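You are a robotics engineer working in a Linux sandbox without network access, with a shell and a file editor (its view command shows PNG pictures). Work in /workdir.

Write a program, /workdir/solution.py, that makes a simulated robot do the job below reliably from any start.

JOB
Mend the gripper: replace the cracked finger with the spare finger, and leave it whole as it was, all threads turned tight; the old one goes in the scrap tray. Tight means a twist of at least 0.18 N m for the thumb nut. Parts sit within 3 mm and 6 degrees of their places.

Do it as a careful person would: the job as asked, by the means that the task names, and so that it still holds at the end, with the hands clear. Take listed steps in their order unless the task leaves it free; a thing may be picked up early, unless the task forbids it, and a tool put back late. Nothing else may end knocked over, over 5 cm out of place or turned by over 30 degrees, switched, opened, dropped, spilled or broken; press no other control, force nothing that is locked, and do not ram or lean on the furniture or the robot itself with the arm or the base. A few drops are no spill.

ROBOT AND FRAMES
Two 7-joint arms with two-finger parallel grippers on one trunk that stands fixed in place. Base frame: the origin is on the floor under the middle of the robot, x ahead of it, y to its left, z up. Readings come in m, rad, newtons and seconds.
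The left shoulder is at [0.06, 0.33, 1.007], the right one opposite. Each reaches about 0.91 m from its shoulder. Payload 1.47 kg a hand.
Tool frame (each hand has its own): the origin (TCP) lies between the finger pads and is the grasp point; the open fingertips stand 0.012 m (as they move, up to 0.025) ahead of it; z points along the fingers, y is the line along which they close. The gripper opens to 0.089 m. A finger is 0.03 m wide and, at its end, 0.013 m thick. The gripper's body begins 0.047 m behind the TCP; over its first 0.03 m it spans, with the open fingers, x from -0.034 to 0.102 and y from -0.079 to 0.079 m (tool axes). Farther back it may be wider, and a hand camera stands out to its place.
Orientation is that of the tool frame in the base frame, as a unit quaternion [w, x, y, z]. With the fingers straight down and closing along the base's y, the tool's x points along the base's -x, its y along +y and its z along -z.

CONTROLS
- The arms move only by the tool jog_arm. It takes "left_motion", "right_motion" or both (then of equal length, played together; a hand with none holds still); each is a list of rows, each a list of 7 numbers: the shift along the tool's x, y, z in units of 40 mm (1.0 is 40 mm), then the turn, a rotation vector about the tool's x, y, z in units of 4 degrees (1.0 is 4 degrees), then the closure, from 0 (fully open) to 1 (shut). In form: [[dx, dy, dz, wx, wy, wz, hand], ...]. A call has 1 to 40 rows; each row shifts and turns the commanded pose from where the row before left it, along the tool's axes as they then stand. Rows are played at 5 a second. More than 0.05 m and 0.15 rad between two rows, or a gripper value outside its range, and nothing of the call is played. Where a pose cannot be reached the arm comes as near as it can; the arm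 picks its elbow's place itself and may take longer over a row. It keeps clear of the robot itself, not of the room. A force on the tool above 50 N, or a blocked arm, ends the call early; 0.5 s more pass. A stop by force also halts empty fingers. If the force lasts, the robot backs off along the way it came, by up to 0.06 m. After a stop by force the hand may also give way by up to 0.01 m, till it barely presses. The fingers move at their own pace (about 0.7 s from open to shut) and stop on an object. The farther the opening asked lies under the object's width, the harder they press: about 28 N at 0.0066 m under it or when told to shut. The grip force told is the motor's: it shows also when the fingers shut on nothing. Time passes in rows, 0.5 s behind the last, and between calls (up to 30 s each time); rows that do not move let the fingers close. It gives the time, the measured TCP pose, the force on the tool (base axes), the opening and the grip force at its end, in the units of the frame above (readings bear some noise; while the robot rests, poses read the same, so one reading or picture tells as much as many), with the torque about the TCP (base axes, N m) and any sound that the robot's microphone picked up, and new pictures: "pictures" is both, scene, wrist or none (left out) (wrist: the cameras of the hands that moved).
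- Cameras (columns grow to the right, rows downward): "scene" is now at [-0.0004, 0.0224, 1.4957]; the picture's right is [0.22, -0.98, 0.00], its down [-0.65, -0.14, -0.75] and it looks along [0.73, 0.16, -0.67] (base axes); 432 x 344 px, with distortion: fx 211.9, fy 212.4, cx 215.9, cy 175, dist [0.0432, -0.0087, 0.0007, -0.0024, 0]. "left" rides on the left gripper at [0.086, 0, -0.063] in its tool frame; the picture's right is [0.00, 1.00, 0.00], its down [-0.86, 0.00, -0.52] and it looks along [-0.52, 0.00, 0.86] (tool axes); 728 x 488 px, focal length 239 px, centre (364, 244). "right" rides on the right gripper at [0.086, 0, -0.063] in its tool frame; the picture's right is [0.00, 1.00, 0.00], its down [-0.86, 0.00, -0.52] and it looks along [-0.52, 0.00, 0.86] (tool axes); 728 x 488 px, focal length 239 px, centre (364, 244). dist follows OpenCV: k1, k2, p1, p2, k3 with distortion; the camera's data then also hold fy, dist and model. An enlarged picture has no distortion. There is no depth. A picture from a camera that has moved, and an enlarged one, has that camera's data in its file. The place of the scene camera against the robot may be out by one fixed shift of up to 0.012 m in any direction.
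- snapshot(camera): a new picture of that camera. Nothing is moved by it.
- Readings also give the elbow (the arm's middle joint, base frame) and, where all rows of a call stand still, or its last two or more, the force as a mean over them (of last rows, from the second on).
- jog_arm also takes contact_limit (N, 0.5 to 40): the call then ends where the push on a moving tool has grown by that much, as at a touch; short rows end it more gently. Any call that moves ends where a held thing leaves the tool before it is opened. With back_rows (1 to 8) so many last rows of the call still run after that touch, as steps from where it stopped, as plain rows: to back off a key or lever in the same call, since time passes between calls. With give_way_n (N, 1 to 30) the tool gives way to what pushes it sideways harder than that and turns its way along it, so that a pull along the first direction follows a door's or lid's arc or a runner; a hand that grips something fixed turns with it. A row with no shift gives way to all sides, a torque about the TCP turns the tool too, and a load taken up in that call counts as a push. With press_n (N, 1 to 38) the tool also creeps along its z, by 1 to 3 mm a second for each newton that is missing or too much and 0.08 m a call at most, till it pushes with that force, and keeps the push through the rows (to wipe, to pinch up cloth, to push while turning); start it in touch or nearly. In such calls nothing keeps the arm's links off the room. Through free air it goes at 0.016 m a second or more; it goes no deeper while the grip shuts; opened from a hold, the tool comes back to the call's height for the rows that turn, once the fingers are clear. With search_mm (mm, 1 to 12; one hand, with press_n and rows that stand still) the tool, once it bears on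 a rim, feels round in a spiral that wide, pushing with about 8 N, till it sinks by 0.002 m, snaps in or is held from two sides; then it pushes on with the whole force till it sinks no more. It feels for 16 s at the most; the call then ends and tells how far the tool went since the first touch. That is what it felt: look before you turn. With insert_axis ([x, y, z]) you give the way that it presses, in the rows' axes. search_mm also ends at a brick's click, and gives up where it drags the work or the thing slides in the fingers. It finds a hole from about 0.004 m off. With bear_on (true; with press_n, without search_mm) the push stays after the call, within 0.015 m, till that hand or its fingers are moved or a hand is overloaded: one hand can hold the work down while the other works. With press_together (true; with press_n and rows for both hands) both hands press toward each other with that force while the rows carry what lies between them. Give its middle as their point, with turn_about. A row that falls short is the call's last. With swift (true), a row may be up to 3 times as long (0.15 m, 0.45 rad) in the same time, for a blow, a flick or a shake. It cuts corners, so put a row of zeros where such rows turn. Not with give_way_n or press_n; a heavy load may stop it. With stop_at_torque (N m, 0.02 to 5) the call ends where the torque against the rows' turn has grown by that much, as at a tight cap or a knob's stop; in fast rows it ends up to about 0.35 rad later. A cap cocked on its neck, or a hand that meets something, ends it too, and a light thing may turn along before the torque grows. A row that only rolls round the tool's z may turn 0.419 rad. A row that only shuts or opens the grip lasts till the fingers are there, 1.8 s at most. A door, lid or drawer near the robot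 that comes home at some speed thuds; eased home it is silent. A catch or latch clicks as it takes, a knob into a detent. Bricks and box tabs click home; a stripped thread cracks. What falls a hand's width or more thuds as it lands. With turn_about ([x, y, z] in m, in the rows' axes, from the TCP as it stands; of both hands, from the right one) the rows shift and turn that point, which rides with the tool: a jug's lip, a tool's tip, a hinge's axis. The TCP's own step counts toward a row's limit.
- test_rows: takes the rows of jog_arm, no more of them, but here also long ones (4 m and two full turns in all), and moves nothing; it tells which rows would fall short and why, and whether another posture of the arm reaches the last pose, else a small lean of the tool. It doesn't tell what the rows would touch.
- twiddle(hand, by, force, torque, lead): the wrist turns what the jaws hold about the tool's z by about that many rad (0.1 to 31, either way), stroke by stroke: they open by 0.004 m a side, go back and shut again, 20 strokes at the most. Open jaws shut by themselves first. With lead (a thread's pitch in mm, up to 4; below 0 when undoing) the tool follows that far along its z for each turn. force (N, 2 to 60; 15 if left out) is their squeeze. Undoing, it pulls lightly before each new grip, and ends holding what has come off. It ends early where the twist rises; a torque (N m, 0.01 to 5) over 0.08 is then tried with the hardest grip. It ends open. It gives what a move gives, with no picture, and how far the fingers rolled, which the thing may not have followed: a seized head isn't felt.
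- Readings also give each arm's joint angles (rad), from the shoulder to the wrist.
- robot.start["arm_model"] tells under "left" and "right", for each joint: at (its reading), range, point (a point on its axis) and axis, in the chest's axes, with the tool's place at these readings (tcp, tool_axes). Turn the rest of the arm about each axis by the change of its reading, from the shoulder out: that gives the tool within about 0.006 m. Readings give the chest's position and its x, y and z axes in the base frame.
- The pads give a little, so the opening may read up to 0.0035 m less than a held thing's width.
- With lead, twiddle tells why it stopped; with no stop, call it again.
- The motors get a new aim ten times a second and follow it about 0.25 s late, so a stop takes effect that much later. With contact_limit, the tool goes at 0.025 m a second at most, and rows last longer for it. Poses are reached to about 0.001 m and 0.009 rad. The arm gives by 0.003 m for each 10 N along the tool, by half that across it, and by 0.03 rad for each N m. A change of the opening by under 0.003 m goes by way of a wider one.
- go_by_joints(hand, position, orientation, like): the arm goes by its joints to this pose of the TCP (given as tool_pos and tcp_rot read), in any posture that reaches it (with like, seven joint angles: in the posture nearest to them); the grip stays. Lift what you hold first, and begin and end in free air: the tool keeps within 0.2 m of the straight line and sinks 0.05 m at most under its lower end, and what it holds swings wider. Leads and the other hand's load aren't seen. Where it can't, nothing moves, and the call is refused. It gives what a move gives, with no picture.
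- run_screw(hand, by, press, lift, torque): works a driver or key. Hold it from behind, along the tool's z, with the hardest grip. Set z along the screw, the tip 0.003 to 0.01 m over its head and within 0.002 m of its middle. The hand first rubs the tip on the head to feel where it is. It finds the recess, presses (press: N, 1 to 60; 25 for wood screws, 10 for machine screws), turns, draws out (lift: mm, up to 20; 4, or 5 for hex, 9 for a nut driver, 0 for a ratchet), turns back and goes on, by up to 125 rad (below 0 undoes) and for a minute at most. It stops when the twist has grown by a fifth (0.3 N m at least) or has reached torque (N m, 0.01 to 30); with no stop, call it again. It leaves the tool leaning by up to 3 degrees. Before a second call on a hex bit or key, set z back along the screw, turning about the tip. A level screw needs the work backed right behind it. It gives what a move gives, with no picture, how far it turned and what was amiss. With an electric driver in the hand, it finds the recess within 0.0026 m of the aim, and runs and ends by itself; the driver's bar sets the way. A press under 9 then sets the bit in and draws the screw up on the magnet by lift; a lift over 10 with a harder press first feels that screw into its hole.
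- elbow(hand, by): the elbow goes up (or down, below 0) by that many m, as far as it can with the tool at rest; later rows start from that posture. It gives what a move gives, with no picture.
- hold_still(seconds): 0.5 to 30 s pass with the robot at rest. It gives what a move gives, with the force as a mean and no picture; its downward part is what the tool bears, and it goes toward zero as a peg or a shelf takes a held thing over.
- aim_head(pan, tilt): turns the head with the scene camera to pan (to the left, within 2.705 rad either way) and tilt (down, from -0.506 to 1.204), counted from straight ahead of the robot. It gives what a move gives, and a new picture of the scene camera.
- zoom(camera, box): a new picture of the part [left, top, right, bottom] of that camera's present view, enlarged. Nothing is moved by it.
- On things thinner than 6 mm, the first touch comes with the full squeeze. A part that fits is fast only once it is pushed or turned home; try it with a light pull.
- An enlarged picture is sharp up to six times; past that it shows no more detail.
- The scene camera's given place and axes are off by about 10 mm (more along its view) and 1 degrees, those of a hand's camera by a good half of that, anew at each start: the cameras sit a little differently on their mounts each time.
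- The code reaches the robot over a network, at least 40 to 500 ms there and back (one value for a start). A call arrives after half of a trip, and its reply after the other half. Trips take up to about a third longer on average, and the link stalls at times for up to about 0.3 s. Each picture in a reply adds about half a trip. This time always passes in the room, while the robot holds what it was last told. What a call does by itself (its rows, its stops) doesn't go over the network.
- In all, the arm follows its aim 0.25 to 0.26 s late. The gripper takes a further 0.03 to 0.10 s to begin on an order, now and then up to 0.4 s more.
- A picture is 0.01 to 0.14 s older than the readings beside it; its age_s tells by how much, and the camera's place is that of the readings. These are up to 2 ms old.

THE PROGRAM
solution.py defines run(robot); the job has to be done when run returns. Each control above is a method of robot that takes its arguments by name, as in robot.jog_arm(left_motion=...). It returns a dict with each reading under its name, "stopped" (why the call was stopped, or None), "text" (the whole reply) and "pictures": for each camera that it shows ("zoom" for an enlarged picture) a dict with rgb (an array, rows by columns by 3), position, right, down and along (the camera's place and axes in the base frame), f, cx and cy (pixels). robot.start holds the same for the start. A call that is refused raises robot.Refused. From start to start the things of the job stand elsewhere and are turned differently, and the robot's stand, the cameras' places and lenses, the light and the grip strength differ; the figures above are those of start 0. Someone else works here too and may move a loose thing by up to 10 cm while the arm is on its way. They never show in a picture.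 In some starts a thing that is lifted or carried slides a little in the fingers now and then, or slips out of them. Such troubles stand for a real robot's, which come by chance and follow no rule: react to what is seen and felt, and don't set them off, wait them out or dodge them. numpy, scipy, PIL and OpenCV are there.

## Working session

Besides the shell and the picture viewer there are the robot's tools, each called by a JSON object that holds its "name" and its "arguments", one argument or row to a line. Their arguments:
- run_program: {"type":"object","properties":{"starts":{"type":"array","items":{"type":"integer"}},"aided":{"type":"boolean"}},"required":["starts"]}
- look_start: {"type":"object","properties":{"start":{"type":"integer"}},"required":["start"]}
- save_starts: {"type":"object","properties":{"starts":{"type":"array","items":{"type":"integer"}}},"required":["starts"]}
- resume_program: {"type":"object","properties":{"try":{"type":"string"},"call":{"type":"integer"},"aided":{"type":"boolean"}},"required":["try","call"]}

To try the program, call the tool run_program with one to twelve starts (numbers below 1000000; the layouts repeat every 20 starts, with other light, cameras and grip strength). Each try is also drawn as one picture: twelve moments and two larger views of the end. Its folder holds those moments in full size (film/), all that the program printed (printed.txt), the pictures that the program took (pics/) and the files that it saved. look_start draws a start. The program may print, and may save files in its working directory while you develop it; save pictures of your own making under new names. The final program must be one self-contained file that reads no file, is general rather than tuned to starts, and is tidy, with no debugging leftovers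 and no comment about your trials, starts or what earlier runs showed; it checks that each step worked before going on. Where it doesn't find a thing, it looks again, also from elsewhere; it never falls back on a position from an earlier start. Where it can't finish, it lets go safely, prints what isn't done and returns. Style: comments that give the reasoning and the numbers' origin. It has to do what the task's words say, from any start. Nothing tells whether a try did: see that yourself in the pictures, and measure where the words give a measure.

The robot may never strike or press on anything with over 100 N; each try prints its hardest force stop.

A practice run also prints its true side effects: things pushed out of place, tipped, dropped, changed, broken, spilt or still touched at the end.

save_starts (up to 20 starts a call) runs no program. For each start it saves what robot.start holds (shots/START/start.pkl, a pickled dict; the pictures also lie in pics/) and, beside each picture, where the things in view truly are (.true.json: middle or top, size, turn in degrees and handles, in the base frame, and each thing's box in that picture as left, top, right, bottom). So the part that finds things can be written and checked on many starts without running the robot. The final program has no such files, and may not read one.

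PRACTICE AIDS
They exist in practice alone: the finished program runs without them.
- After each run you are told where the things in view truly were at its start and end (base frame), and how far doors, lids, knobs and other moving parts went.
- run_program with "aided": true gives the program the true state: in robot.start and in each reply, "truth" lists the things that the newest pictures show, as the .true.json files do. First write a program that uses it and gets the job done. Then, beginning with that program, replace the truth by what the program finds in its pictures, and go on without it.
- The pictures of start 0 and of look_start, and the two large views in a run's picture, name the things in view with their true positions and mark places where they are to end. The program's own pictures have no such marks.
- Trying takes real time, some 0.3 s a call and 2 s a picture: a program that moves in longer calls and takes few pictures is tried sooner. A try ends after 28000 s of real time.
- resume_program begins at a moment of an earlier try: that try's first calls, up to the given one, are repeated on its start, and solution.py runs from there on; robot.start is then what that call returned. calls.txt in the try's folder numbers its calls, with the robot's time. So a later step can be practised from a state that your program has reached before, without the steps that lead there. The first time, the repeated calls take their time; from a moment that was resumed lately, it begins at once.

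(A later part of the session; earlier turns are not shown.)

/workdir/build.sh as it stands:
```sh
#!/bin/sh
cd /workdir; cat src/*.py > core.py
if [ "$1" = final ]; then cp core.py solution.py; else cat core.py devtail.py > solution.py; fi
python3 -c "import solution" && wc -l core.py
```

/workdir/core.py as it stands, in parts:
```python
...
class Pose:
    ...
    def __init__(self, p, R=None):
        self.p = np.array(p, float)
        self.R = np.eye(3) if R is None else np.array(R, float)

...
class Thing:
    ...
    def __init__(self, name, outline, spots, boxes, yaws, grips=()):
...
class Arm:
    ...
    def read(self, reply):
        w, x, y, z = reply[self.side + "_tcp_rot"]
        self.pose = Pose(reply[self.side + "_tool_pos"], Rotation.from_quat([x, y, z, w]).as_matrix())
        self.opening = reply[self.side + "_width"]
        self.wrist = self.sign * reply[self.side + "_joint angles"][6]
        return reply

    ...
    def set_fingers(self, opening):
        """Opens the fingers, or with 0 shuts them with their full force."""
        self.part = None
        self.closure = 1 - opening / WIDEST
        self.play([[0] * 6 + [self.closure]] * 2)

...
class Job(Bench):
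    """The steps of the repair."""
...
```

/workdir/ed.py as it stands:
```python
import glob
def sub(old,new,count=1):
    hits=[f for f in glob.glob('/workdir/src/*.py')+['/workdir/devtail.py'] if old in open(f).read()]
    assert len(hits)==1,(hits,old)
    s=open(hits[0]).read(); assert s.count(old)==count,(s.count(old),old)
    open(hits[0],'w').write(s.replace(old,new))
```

{"name": "run_program", "arguments": {
  "starts": [40,41,42,43,45,47,49,52],
  "aided": true
}}

```text
start 40: the program ran to its end; ended at 442 s after 66 calls; force stops 0; side effects: none; picture: runs/015_start40/film.png
truly, at the start (base frame, m): orange finger middle [0.621, 0.136, 0.794], turned -90.0 degrees; clamp collar middle [0.657, 0.136, 0.804], turned -90.0 degrees; spare finger middle [0.54, -0.102, 0.746], turned -169.0 degrees; clamp collar middle [0.657, 0.064, 0.804], turned -90.0 degrees; thumb nut middle [0.657, 0.136, 0.817], turned -90.0 degrees; thumb nut middle [0.657, 0.064, 0.817], turned -90.0 degrees; cracked finger middle [0.621, 0.064, 0.794], turned -90.0 degrees; scrap tray top [0.66, 0.34, 0.744], turned 90.0 degrees; scrap tray middle [0.66, 0.34, 0.754], turned -90.0 degrees
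truly, at the end (base frame, m): orange finger middle [0.621, 0.136, 0.794], turned -90.0 degrees; clamp collar middle [0.657, 0.136, 0.804], turned -90.0 degrees; spare finger middle [0.54, -0.102, 0.746], turned -169.0 degrees; clamp collar middle [0.657, 0.064, 0.804], turned -90.0 degrees; thumb nut middle [0.657, 0.136, 0.817], turned -90.0 degrees; thumb nut middle [0.657, 0.064, 0.823], turned 133.0 degrees; cracked finger middle [0.621, 0.064, 0.794], turned -90.0 degrees; scrap tray top [0.66, 0.34, 0.744], turned 90.0 degrees; scrap tray middle [0.66, 0.34, 0.754], turned -90.0 degrees; leaflet middle [1.004, -0.014, 0.873], turned -91.0 degrees
the thumb nut does not come undone

start 41: the program ran to its end; ended at 626 s after 64 calls; force stops 0; side effects: none; picture: runs/015_start41/film.png
truly, at the start (base frame, m): orange finger middle [0.62, 0.136, 0.794], turned -90.0 degrees; clamp collar middle [0.657, 0.136, 0.804], turned -90.0 degrees; spare finger middle [0.68, -0.135, 0.746], turned 57.0 degrees; clamp collar middle [0.657, 0.064, 0.804], turned -90.0 degrees; thumb nut middle [0.657, 0.136, 0.817], turned -90.0 degrees; thumb nut middle [0.657, 0.064, 0.817], turned -90.0 degrees; cracked finger middle [0.62, 0.064, 0.794], turned -90.0 degrees; scrap tray top [0.66, 0.34, 0.744], turned 90.0 degrees
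truly, at the end (base frame, m): orange finger middle [0.62, 0.136, 0.794], turned -90.0 degrees; clamp collar middle [0.657, 0.136, 0.804], turned -90.0 degrees; spare finger middle [0.68, -0.135, 0.746], turned 57.0 degrees; clamp collar middle [0.657, 0.064, 0.804], turned -90.0 degrees; thumb nut middle [0.657, 0.136, 0.817], turned -90.0 degrees; thumb nut middle [0.657, 0.064, 0.823], turned 83.0 degrees; cracked finger middle [0.62, 0.064, 0.794], turned -90.0 degrees; scrap tray top [0.66, 0.34, 0.744], turned 90.0 degrees; scrap tray middle [0.66, 0.34, 0.754], turned -90.0 degrees; leaflet middle [0.96, 0.186, 0.873], turned -78.0 degrees
the thumb nut does not come undone

start 42: the program ran to its end; ended at 467 s after 70 calls; force stops 0; side effects: none; picture: runs/015_start42/film.png
truly, at the start (base frame, m): orange finger middle [0.621, 0.036, 0.794], turned -90.0 degrees; clamp collar middle [0.657, 0.036, 0.804], turned -90.0 degrees; spare finger middle [0.603, -0.207, 0.746], turned 105.0 degrees; clamp collar middle [0.657, -0.036, 0.804], turned -90.0 degrees; thumb nut middle [0.657, 0.036, 0.817], turned -90.0 degrees; thumb nut middle [0.657, -0.036, 0.817], turned -90.0 degrees; cracked finger middle [0.621, -0.036, 0.794], turned -90.0 degrees; scrap tray top [0.66, 0.24, 0.744], turned 90.0 degrees
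truly, at the end (base frame, m): orange finger middle [0.621, 0.036, 0.794], turned -90.0 degrees; clamp collar middle [0.657, 0.036, 0.804], turned -90.0 degrees; spare finger middle [0.603, -0.207, 0.746], turned 105.0 degrees; clamp collar middle [0.657, -0.036, 0.804], turned -90.0 degrees; thumb nut middle [0.657, 0.036, 0.817], turned -90.0 degrees; thumb nut middle [0.657, -0.036, 0.823], turned 26.0 degrees; cracked finger middle [0.621, -0.036, 0.794], turned -90.0 degrees; scrap tray top [0.66, 0.24, 0.744], turned 90.0 degrees; scrap tray middle [0.66, 0.24, 0.754], turned -90.0 degrees; leaflet middle [0.96, 0.026, 0.873], turned -93.0 degrees
the thumb nut does not come undone

start 43: the program ran to its end; ended at 327 s after 96 calls; force stops 0; side effects: none; picture: runs/015_start43/film.png
truly, at the start (base frame, m): orange finger middle [0.671, 0.036, 0.794], turned -90.0 degrees; clamp collar middle [0.707, 0.036, 0.804], turned -90.0 degrees; spare finger middle [0.672, -0.227, 0.746], turned -73.0 degrees; clamp collar middle [0.707, -0.036, 0.804], turned -90.0 degrees; thumb nut middle [0.707, 0.036, 0.817], turned -90.0 degrees; thumb nut middle [0.707, -0.036, 0.817], turned -90.0 degrees; cracked finger middle [0.671, -0.036, 0.794], turned -90.0 degrees; scrap tray top [0.649, 0.121, 0.744], turned -19.0 degrees; scrap tray middle [0.649, 0.121, 0.754], turned 161.0 degrees
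truly, at the end (base frame, m): orange finger middle [0.671, 0.036, 0.794], turned -90.0 degrees; clamp collar middle [0.707, 0.036, 0.804], turned -90.0 degrees; spare finger middle [0.67, -0.111, 0.751], turned -83.0 degrees; clamp collar middle [0.707, -0.115, 0.744], turned -77.0 degrees; thumb nut middle [0.707, 0.036, 0.817], turned -90.0 degrees; thumb nut middle [0.684, -0.067, 0.753], turned -59.0 degrees; cracked finger middle [0.674, -0.033, 0.751], turned -42.0 degrees; scrap tray top [0.649, 0.121, 0.744], turned -19.0 degrees; scrap tray middle [0.649, 0.121, 0.754], turned 161.0 degrees; leaflet middle [1.035, 0.023, 0.873], turned -74.0 degrees
thumb nut from [-54.4 -57.6  60.5] to [array([-22. , -27.5,  14.2])]
collar from [  -0.  -104.4   63.1] to [array([ -0.2, -79.5,   3.9])]
cracked finger from [-69.1  47.6 120.6] to [array([-33.2,   2.6,  10.9])]
spare finger from [-28.8 -57.6 108.8] to [array([-37.1, -75.4,  10.9])]

start 45: the program ran to its end; ended at 294 s after 90 calls; force stops 0; side effects: gr collar r on the floor; picture: runs/015_start45/film.png
truly, at the start (base frame, m): orange finger middle [0.413, 0.464, 0.794], turned -45.0 degrees; clamp collar middle [0.439, 0.49, 0.804], turned -45.0 degrees; spare finger middle [0.643, 0.377, 0.746], turned -144.0 degrees; clamp collar middle [0.49, 0.439, 0.804], turned -45.0 degrees; thumb nut middle [0.439, 0.49, 0.817], turned -45.0 degrees; thumb nut middle [0.49, 0.439, 0.817], turned -45.0 degrees; cracked finger middle [0.464, 0.413, 0.794], turned -45.0 degrees; scrap tray top [0.379, 0.396, 0.744], turned -134.0 degrees; scrap tray middle [0.379, 0.396, 0.754], turned 46.0 degrees; leaflet middle [0.667, 0.721, 0.873], turned -53.0 degrees
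truly, at the end (base frame, m): orange finger middle [0.413, 0.464, 0.794], turned -45.0 degrees; clamp collar middle [0.439, 0.49, 0.804], turned -45.0 degrees; spare finger middle [0.603, 0.386, 0.746], turned -128.0 degrees; thumb nut middle [0.439, 0.49, 0.817], turned -45.0 degrees; thumb nut middle [0.55, 0.338, 0.749], turned 21.0 degrees; cracked finger middle [0.403, 0.384, 0.75], turned 96.0 degrees; scrap tray top [0.379, 0.396, 0.744], turned -134.0 degrees; scrap tray middle [0.379, 0.396, 0.754], turned 46.0 degrees; leaflet middle [0.667, 0.721, 0.873], turned -53.0 degrees
thumb nut from [-12.1 -85.7  60.8] to [array([ -28.7, -113.4,    9.8])]
collar from [ -0.2 132.9 102.7] to [array([-680. , 1158.2, -727.1])]
cracked finger from [-77.4   3.1 118.8] to [array([-100.4,   22.7,   10.9])]
spare finger from [  31.4 -106.5   64.1] to [array([  42.6, -117.1,    6.9])]

start 47: the program ran to its end; ended at 327 s after 91 calls; force stops 0; side effects: none; picture: runs/015_start47/film.png
truly, at the start (base frame, m): orange finger middle [0.62, 0.036, 0.794], turned -90.0 degrees; clamp collar middle [0.657, 0.036, 0.804], turned -90.0 degrees; spare finger middle [0.616, -0.16, 0.746], turned -157.0 degrees; clamp collar middle [0.657, -0.036, 0.804], turned -90.0 degrees; thumb nut middle [0.657, 0.036, 0.817], turned -90.0 degrees; thumb nut middle [0.657, -0.036, 0.817], turned -90.0 degrees; cracked finger middle [0.621, -0.036, 0.794], turned -90.0 degrees; scrap tray top [0.572, 0.096, 0.744], turned 169.0 degrees; scrap tray middle [0.572, 0.096, 0.754], turned -11.0 degrees
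truly, at the end (base frame, m): orange finger middle [0.62, 0.036, 0.794], turned -90.0 degrees; clamp collar middle [0.657, 0.036, 0.804], turned -90.0 degrees; spare finger middle [0.616, -0.108, 0.746], turned -128.0 degrees; clamp collar middle [0.933, -0.369, 0.752], turned 90.0 degrees; thumb nut middle [0.657, 0.036, 0.817], turned -90.0 degrees; thumb nut middle [0.723, -0.226, 0.749], turned -138.0 degrees; cracked finger middle [0.571, 0.08, 0.75], turned -24.0 degrees; scrap tray top [0.572, 0.096, 0.744], turned 169.0 degrees; scrap tray middle [0.572, 0.096, 0.754], turned -11.0 degrees; leaflet middle [1.033, -0.103, 0.873], turned -90.0 degrees
thumb nut from [  52.7 -109.2   60. ] to [array([  24.4, -146.5,    9.7])]
collar from [ 13.1 -59.5 100.1] to [array([ 276.6, -333. ,   12.6])]
cracked finger from [-93.8 143.   95.4] to [array([-86.4, 115.3,  10.5])]
spare finger from [-32.7 -54.4  84.7] to [array([-41. , -72.6,   6.5])]

start 49: the program ran to its end; ended at 315 s after 95 calls; force stops 0; side effects: none; picture: runs/015_start49/film.png
truly, at the start (base frame, m): orange finger middle [0.62, 0.036, 0.794], turned -90.0 degrees; clamp collar middle [0.657, 0.036, 0.804], turned -90.0 degrees; spare finger middle [0.718, -0.199, 0.746], turned 125.0 degrees; clamp collar middle [0.657, -0.036, 0.804], turned -90.0 degrees; thumb nut middle [0.657, 0.036, 0.817], turned -90.0 degrees; thumb nut middle [0.657, -0.036, 0.817], turned -90.0 degrees; cracked finger middle [0.621, -0.036, 0.794], turned -90.0 degrees; scrap tray top [0.66, 0.24, 0.744], turned 90.0 degrees; scrap tray middle [0.66, 0.24, 0.754], turned -90.0 degrees
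truly, at the end (base frame, m): orange finger middle [0.62, 0.036, 0.794], turned -90.0 degrees; clamp collar middle [0.657, 0.036, 0.804], turned -90.0 degrees; spare finger middle [0.703, -0.223, 0.746], turned -123.0 degrees; clamp collar middle [0.633, -0.104, 0.744], turned -85.0 degrees; thumb nut middle [0.657, 0.036, 0.817], turned -90.0 degrees; thumb nut middle [0.587, -0.068, 0.749], turned -168.0 degrees; cracked finger middle [0.653, 0.112, 0.746], turned -90.0 degrees; scrap tray top [0.66, 0.24, 0.744], turned 90.0 degrees; leaflet middle [0.984, 0.037, 0.873], turned -95.0 degrees; scrap tray middle [0.66, 0.24, 0.754], turned -90.0 degrees
thumb nut from [-14.8 -46.3 111.1] to [array([-70. , -32.1,   9.7])]
collar from [ -35.2 -106.7   63.9] to [array([-24.1, -68.3,   4.6])]
cracked finger from [ -1.3 182.6  66. ] to [array([ -3.7, 147.6,   6.5])]
spare finger from [  60.8 -164.8   64.9] to [array([  45.9, -187.5,    6.5])]

start 52: the program ran to its end; ended at 520 s after 66 calls; force stops 0; side effects: none; picture: runs/015_start52/film.png
truly, at the start (base frame, m): orange finger middle [0.621, 0.086, 0.794], turned -90.0 degrees; clamp collar middle [0.657, 0.086, 0.804], turned -90.0 degrees; spare finger middle [0.574, -0.115, 0.746], turned -42.0 degrees; clamp collar middle [0.657, 0.014, 0.804], turned -90.0 degrees; thumb nut middle [0.657, 0.086, 0.817], turned -90.0 degrees; thumb nut middle [0.657, 0.014, 0.817], turned -90.0 degrees; cracked finger middle [0.621, 0.014, 0.794], turned -90.0 degrees; scrap tray top [0.66, 0.29, 0.744], turned 90.0 degrees
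truly, at the end (base frame, m): orange finger middle [0.621, 0.086, 0.794], turned -90.0 degrees; clamp collar middle [0.657, 0.086, 0.804], turned -90.0 degrees; spare finger middle [0.574, -0.115, 0.746], turned -42.0 degrees; clamp collar middle [0.657, 0.014, 0.804], turned -90.0 degrees; thumb nut middle [0.657, 0.086, 0.817], turned -90.0 degrees; thumb nut middle [0.657, 0.014, 0.823], turned -169.0 degrees; cracked finger middle [0.621, 0.014, 0.794], turned -90.0 degrees; scrap tray top [0.66, 0.29, 0.744], turned 90.0 degrees; scrap tray middle [0.66, 0.29, 0.754], turned -90.0 degrees; leaflet middle [0.982, 0.031, 0.873], turned -110.0 degrees
the thumb nut does not come undone
```

```bash
cd /workdir && for s in 40 41 52 43 47; do echo $s; grep "twi\|nut_rise\|co=6" runs/015_start$s/log.txt | cut -c14-230 | sed 's/j3.*j7 [-0-9.]*//; s/le=-1 to=0.5//; s/fingers rolled//' | grep -v jog | head -16 | tail -12; done
```

```text
40
= nut_rise 4.8
  twi l by=-15  [-0.8  0.6 99.6] y149.9 t0.5 F [-1.2 -0.8  0.3] Tz -0.01 w 38.4 0.0   : -12.043 strokes: 7
= nut_rise 6.11
  twi l by=-15  [-0.3  0.6 98.8] y12.4 t0.6 F [-0.1 -0.5  0.5] Tz -0.03 w 37.7 0.1  it turns too hard, or the strokes slip, at about 0.43 N m : -2.67 strokes: 4
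= nut_rise 6.18
  twi l by=-15  [ -1.5   0.5 100.3] y12.1 t0.4 F [-0.2 -1.  -0.1] Tz 0.02 w 38.7 0.0  it turns too hard, or the strokes slip, at about 0.41 N m : -2.67 strokes: 4
= nut_rise 6.27
  twi l by=-15  [-0.   0.4 98.8] y12.2 t0.2 F [0.8 0.1 0.4] Tz 0.0 w 37.8 0.1  it turns too hard, or the strokes slip, at about 0.45 N m : -2.67 strokes: 4
= nut_rise 6.07
  twi l by=-15  [-1.   0.  96.6] y12.7 t0.2 F [ 0.1  0.4 -0.5] Tz 0.0 w 37.8 0.1  it turns too hard, or the strokes slip, at about 0.44 N m : -2.67 strokes: 4
= nut_rise 6.09
  twi l by=-15  [-0.7 -0.4 99.9] y12.7 t0.3 F [-0.9 -0.2  0. ] Tz 0.01 w 38.6 0.2  it turns too hard, or the strokes slip, at about 0.43 N m : -2.67 strokes: 4
41
= nut_rise 4.89
  twi l by=-15  [ 0.5  0.9 99.6] y150.0 t0.1 F [ 0.5 -0.3 -0.6] Tz 0.01 w 39.2 0.0   : -12.043 strokes: 7
= nut_rise 6.13
  twi l by=-15  [ 0.4 -0.7 99.1] y138.7 t0.3 F [ 0.5  0.1 -0.4] Tz -0.01 w 37.6 0.1   : -14.992 strokes: 6
= nut_rise 6.17
  twi l by=-15  [ -0.6   0.6 101.8] y139.2 t0.7 F [-0.2 -0.8  0.2] Tz 0.01 w 38.8 0.0   : -14.992 strokes: 6
= nut_rise 6.02
  twi l by=-15  [-0.1 -0.  99.6] y16.9 t0.0 F [-0.1  0.7  1. ] Tz 0.03 w 38.9 0.0  it turns too hard, or the strokes slip, at about 0.42 N m : -6.266 strokes: 5
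= nut_rise 6.03
  twi l by=-15  [ -0.8   0.4 103.1] y110.1 t0.2 F [ 0.7 -0.5  0.4] Tz -0.04 w 38.6 0.1  it turns too hard, or the strokes slip, at about 0.46 N m : -14.294 strokes: 7
= nut_rise 6.09
  twi l by=-15  [  0.5   0.2 101. ] y138.6 t0.3 F [-0.1  0.9  0.3] Tz 0.02 w 38.8 0.2   : -14.992 strokes: 6
52
= nut_rise 4.85
  twi l by=-15  [-0.2  0.3 98.4] y82.6 t0.1 F [ 0.2  0.1 -0.5] Tz -0.01 w 38.6 0.0  it turns too hard, or the strokes slip, at about 0.42 N m : -13.439 strokes: 7
= nut_rise 5.98
  twi l by=-15  [  0.7   0.2 100.4] y-0.4 t0.3 F [-1.1  0.4  0.5] Tz 0.01 w 39.0 0.1  it turns too hard, or the strokes slip, at about 0.43 N m : -2.688 strokes: 4
= nut_rise 6.17
  twi l by=-15  [ 0.4 -0.1 99.7] y-0.2 t0.7 F [ 0.3  1.2 -1.4] Tz -0.01 w 38.6 0.2  it turns too hard, or the strokes slip, at about 0.43 N m : -2.688 strokes: 4
= nut_rise 6.17
  twi l by=-15  [ -0.6  -0.1 100.2] y116.6 t0.1 F [ 0.2  0.3 -0.9] Tz 0.02 w 38.6 0.0  it turns too hard, or the strokes slip, at about 0.45 N m : -4.869 strokes: 4
= nut_rise 6.04
  twi l by=-15  [  0.   -0.5 100.1] y116.8 t0.3 F [ 0.3 -0.6  0.3] Tz -0.03 w 38.5 0.0  it turns too hard, or the strokes slip, at about 0.46 N m : -4.869 strokes: 4
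= nut_rise 6.06
  twi l by=-15  [  0.5   0.4 101.7] y78.2 t0.2 F [0.5 0.2 0.8] Tz -0.03 w 38.3 0.0   : -13.963 strokes: 7
43
= nut_rise -0.13
  twi r by=-15  [-1.4  0.1 97. ] y140.2 t0.4 F [ 0.5 -0.3 -0.5] Tz 0.04 w 39.0 0.0   : -14.992 strokes: 6
= nut_rise 2.5
  twi r by=-15  [-0.2 -1.3 97.7] y140.2 t0.8 F [ 0.4  0.2 -0.9] Tz 0.03 w 38.5 0.0   : -14.992 strokes: 6
= nut_rise 4.66
  twi r by=-15  [  0.3  -1.  103.7] y-170.5 t0.6 F [ 0.1  0.4 -1.6] Tz 0.0 w 25.3 27.9  it has come off its thread and is still held : -9.599 strokes: 4
47
= nut_rise -0.12
  twi r by=-15  [-0.  -0.8 97. ] y139.3 t0.9 F [0.9 0.5 0.6] Tz 0.0 w 39.1 0.0   : -14.992 strokes: 6
= nut_rise 2.49
  twi r by=-15  [ 0.3 -0.7 97.8] y138.9 t0.3 F [0.1 0.3 0.1] Tz 0.01 w 37.8 0.1   : -14.992 strokes: 6
= nut_rise 5.31
  twi r by=-15  [  0.    0.7 105. ] y-160.1 t0.6 F [ 0.2  0.2 -0.6] Tz 0.02 w 25.7 27.6  it has come off its thread and is still held : -12.915 strokes: 5
```

```bash
cd /workdir && grep -n "twi\|co=6" runs/015_start40/log.txt | cut -c1-110 | sed -n '5,10p'; cat > exp_nut.py <<'EOF'

def _run(robot):
    job = Job(robot); arm = job.arms[0]
    def show(tag, r=None):
        r = robot.hold_still(seconds=0.5) if r is None else r
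        arm.read(r); print(tag, 'z %.1f' % (arm.pose.p[2] * 1e3 - 740), 'yaw %.0f' % np.degrees(arm.pose.yaw), 'F', np.array(r['left_force']), 'T', np.array(r['left_torque']) * 100, 'w %.1f' % (arm.opening * 1e3), (r['stopped'] or '')[:40])
    show('start')
    arm.set_fingers(0); show('shut')
    for k in range(10):
        r = robot.jog_arm(left_motion=[[0, 0, 0, 0, 0, -2, 1], [0, 0, 0, 0, 0, 0, 1]], pictures='none'); show(f'turn{k}', r)
    for k in range(3):
        r = robot.jog_arm(left_motion=[[0, 0, -0.025, 0, 0, 0, 1], [0] * 6 + [1], [0] * 6 + [1]], pictures='none'); show(f'up{k}', r)
    for k in range(8):
        r = robot.jog_arm(left_motion=[[0, 0, 0, 0, 0, -2, 1], [0, 0, 0, 0, 0, 0, 1]], pictures='none'); show(f'turn{k}', r)
    r = robot.jog_arm(left_motion=[[0, 0, -0.04, 0, 0, 0, 1]] * 3, pictures='none'); show(f'up', r)
EOF
cat core.py devtail.py exp_nut.py > solution.py
```

```text
36:[ 30  178.4]   jog l le=15 co=6 [-1.3 -1.8 96.2] y0.2 t0.2 F [0.6 0.2 0. ] Tz 0.0 w 42.0 0.1 j3 -0.0 j7 0.4
37:[ 31  241.1]   twi l by=-15 le=-1 to=0.5 [-0.8  0.6 99.6] y149.9 t0.5 F [-1.2 -0.8  0.3] Tz -0.01 w 38.4 0.
44:[ 37  252.6]   jog l le=13 co=6 [ 1.4 -1.9 99.2] y0.4 t0.3 F [ 0.3  0.1 -0.3] Tz -0.01 w 42.6 0.0 j3 0.0 j7
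45:[ 38  283.7]   twi l by=-15 le=-1 to=0.5 [-0.3  0.6 98.8] y12.4 t0.6 F [-0.1 -0.5  0.5] Tz -0.03 w 37.7 0.1
52:[ 44  292.0]   jog l le=15 co=6 [ 0.8 -1.8 99.7] y-0.1 t0.4 F [-0.2  0.6 -0.2] Tz 0.0 w 41.6 0.1 j3 0.0 j7 
53:[ 45  323.1]   twi l by=-15 le=-1 to=0.5 [ -1.5   0.5 100.3] y12.1 t0.4 F [-0.2 -1.  -0.1] Tz 0.02 w 38.7 0
```

{"name": "resume_program", "arguments": {
  "try": "015_start40",
  "call": 37
}}

```text
start 40: the program crashed; ended at 225 s after 0 calls; force stops 0; side effects: none; picture: runs/016_start40/film.png
truly, at the start (base frame, m): orange finger middle [0.621, 0.136, 0.794], turned -90.0 degrees; clamp collar middle [0.657, 0.136, 0.804], turned -90.0 degrees; spare finger middle [0.54, -0.102, 0.746], turned -169.0 degrees; clamp collar middle [0.657, 0.064, 0.804], turned -90.0 degrees; thumb nut middle [0.657, 0.136, 0.817], turned -90.0 degrees; thumb nut middle [0.657, 0.064, 0.817], turned -90.0 degrees; cracked finger middle [0.621, 0.064, 0.794], turned -90.0 degrees; scrap tray top [0.66, 0.34, 0.744], turned 90.0 degrees; scrap tray middle [0.66, 0.34, 0.754], turned -90.0 degrees
truly, at the end (base frame, m): orange finger middle [0.621, 0.136, 0.794], turned -90.0 degrees; clamp collar middle [0.657, 0.136, 0.804], turned -90.0 degrees; spare finger middle [0.54, -0.102, 0.746], turned -169.0 degrees; clamp collar middle [0.657, 0.064, 0.804], turned -90.0 degrees; thumb nut middle [0.657, 0.136, 0.817], turned -90.0 degrees; thumb nut middle [0.657, 0.064, 0.823], turned -22.0 degrees; cracked finger middle [0.621, 0.064, 0.794], turned -90.0 degrees; scrap tray top [0.66, 0.34, 0.744], turned 90.0 degrees; scrap tray middle [0.66, 0.34, 0.754], turned -90.0 degrees; leaflet middle [1.004, -0.014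, 0.873], turned -91.0 degrees
", line 1307, in run
    try: _run(_Robot(robot))
         ~~~~^^^^^^^^^^^^^^^
  File "solution.py", line 1312, in _run
    job = Job(robot); arm = job.arms[0]
  File "solution.py", line 1303, in _i
    def _i(s, r): _init(s, r); _J[0] = s
                  ~~~~~^^^^^^
  File "solution.py", line 698, in __init__
    self.arms = [Arm(robot, "left"), Arm(robot, "right")]
                 ~~~^^^^^^^^^^^^^^^
  File "solution.py", line 505, in __init__
    self.wide = View(robot.start["pictures"][side])  # kept for the lens's data
                     ~~~~~~~~~~~~~~~~~~~~~~~^^^^^^
KeyError: 'left'

Traceback (most recent call last):
  File "solution.py", line 1309, in run
    if _J[0].side: _log('stud', _J[0].stud.p * 1e3, np.degrees(_J[0].stud.yaw))
       ^^^^^^^^^^
AttributeError: 'NoneType' object has no attribute 'side'
```

```bash
cd /workdir && python3 - <<'EOF'
from ed import sub
sub('''    def __init__(s, r): s._r = r; s.start = r.start; s.Refused = r.Refused
''','''    def __init__(s, r):
        s._r = r; s.start = r.start; s.Refused = r.Refused
        if 'left' not in r.start['pictures'] or 'right' not in r.start['pictures']:
            s.start = dict(r.hold_still(seconds=0.5)); s.start['pictures'] = {k: r.snapshot(camera=k)['pictures'][k] for k in ('left', 'right', 'scene')}
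''')
sub("    if _J[0].side:","    if _J[0] and _J[0].side:")
EOF
./build.sh; cat core.py devtail.py exp_nut.py > solution.py
```

```text
1235 core.py
```

{"name": "resume_program", "arguments": {
  "try": "015_start40",
  "call": 37
}}

```text
start 40: the program ran to its end; ended at 255 s after 29 calls; force stops 0; side effects: gr nut r is still touched; picture: runs/017_start40/film.png
truly, at the start (base frame, m): orange finger middle [0.621, 0.136, 0.794], turned -90.0 degrees; clamp collar middle [0.657, 0.136, 0.804], turned -90.0 degrees; spare finger middle [0.54, -0.102, 0.746], turned -169.0 degrees; clamp collar middle [0.657, 0.064, 0.804], turned -90.0 degrees; thumb nut middle [0.657, 0.136, 0.817], turned -90.0 degrees; thumb nut middle [0.657, 0.064, 0.817], turned -90.0 degrees; cracked finger middle [0.621, 0.064, 0.794], turned -90.0 degrees; scrap tray top [0.66, 0.34, 0.744], turned 90.0 degrees; scrap tray middle [0.66, 0.34, 0.754], turned -90.0 degrees
truly, at the end (base frame, m): orange finger middle [0.621, 0.136, 0.794], turned -90.0 degrees; clamp collar middle [0.657, 0.136, 0.804], turned -90.0 degrees; spare finger middle [0.54, -0.102, 0.746], turned -169.0 degrees; clamp collar middle [0.657, 0.064, 0.804], turned -90.0 degrees; thumb nut middle [0.657, 0.136, 0.817], turned -90.0 degrees; thumb nut middle [0.655, 0.062, 0.833], turned 41.0 degrees; cracked finger middle [0.621, 0.064, 0.794], turned -90.0 degrees; scrap tray middle [0.66, 0.34, 0.754], turned -90.0 degrees; leaflet middle [1.004, -0.014, 0.873], turned -91.0 degrees
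start z 103.9 yaw -1 F [ 0.4 -0.2 -0.5] T [ 0. -1.  3.] w 41.6 
shut z 104.2 yaw -1 F [-1.2  2.2  0.9] T [4. 3. 3.] w 25.7 
turn0 z 103.2 yaw 7 F [0.2 2.1 0.9] T [  0.   3. -22.] w 26.0 
turn1 z 102.8 yaw 15 F [0.9 5.  0.1] T [  1.   1. -16.] w 26.0 
turn2 z 101.5 yaw 23 F [-0.5  3.2  0. ] T [ -4.  -1. -17.] w 25.1 
turn3 z 101.5 yaw 31 F [ 1.2  2.2 -0.1] T [ -2.   1. -32.] w 25.6 
turn4 z 102.0 yaw 39 F [0.5 2.2 0.3] T [  4.   3. -22.] w 26.0 
turn5 z 101.9 yaw 47 F [-3.3  3.6 -0.2] T [ -1.   8. -13.] w 25.9 
turn6 z 101.9 yaw 55 F [-2.5  5.3  0.5] T [ -4.  -5. -33.] w 25.0 
turn7 z 102.4 yaw 63 F [-2.6  2.7  0.4] T [ -3.   1. -29.] w 25.6 
turn8 z 102.4 yaw 71 F [-1.4  0.4 -0.1] T [ -1.  -2. -23.] w 26.1 
turn9 z 102.3 yaw 79 F [-2.4  1.9  0.9] T [-5. -4. -5.] w 25.4 
up0 z 103.9 yaw 79 F [-0.4 -0.1 -0.3] T [ 0.  1. -3.] w 25.4 
up1 z 104.3 yaw 79 F [-0.6  0.  -0.9] T [-1. -5. -3.] w 25.3 
up2 z 106.8 yaw 79 F [ 0.1  0.  -1. ] T [0. 2. 1.] w 25.3 
turn0 z 106.3 yaw 87 F [ 0.  -0.1 -1.1] T [-2.  3.  0.] w 25.3 
turn1 z 105.4 yaw 95 F [-0.3 -0.3 -1.1] T [0. 1. 4.] w 25.3 
turn2 z 105.3 yaw 103 F [0.1 0.4 0.1] T [-2.  0. -4.] w 25.3 
turn3 z 104.9 yaw 111 F [-0.3 -0.4 -1.2] T [ 1. -2.  1.] w 25.3 
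turn4 z 103.2 yaw 119 F [-0.2  0.4 -0.5] T [-1. -1. -1.] w 25.3 
turn5 z 104.6 yaw 128 F [ 0.1  0.8 -0.1] T [5. 0. 1.] w 25.3 
turn6 z 106.0 yaw 135 F [-0.5 -0.5 -0.6] T [2. 1. 3.] w 25.3 
turn7 z 106.6 yaw 143 F [-0.4  0.2 -0.4] T [4. 2. 0.] w 25.3 
up z 111.3 yaw 143 F [ 0.6 -0.2 -1.1] T [-2.  0.  2.] w 25.3
```

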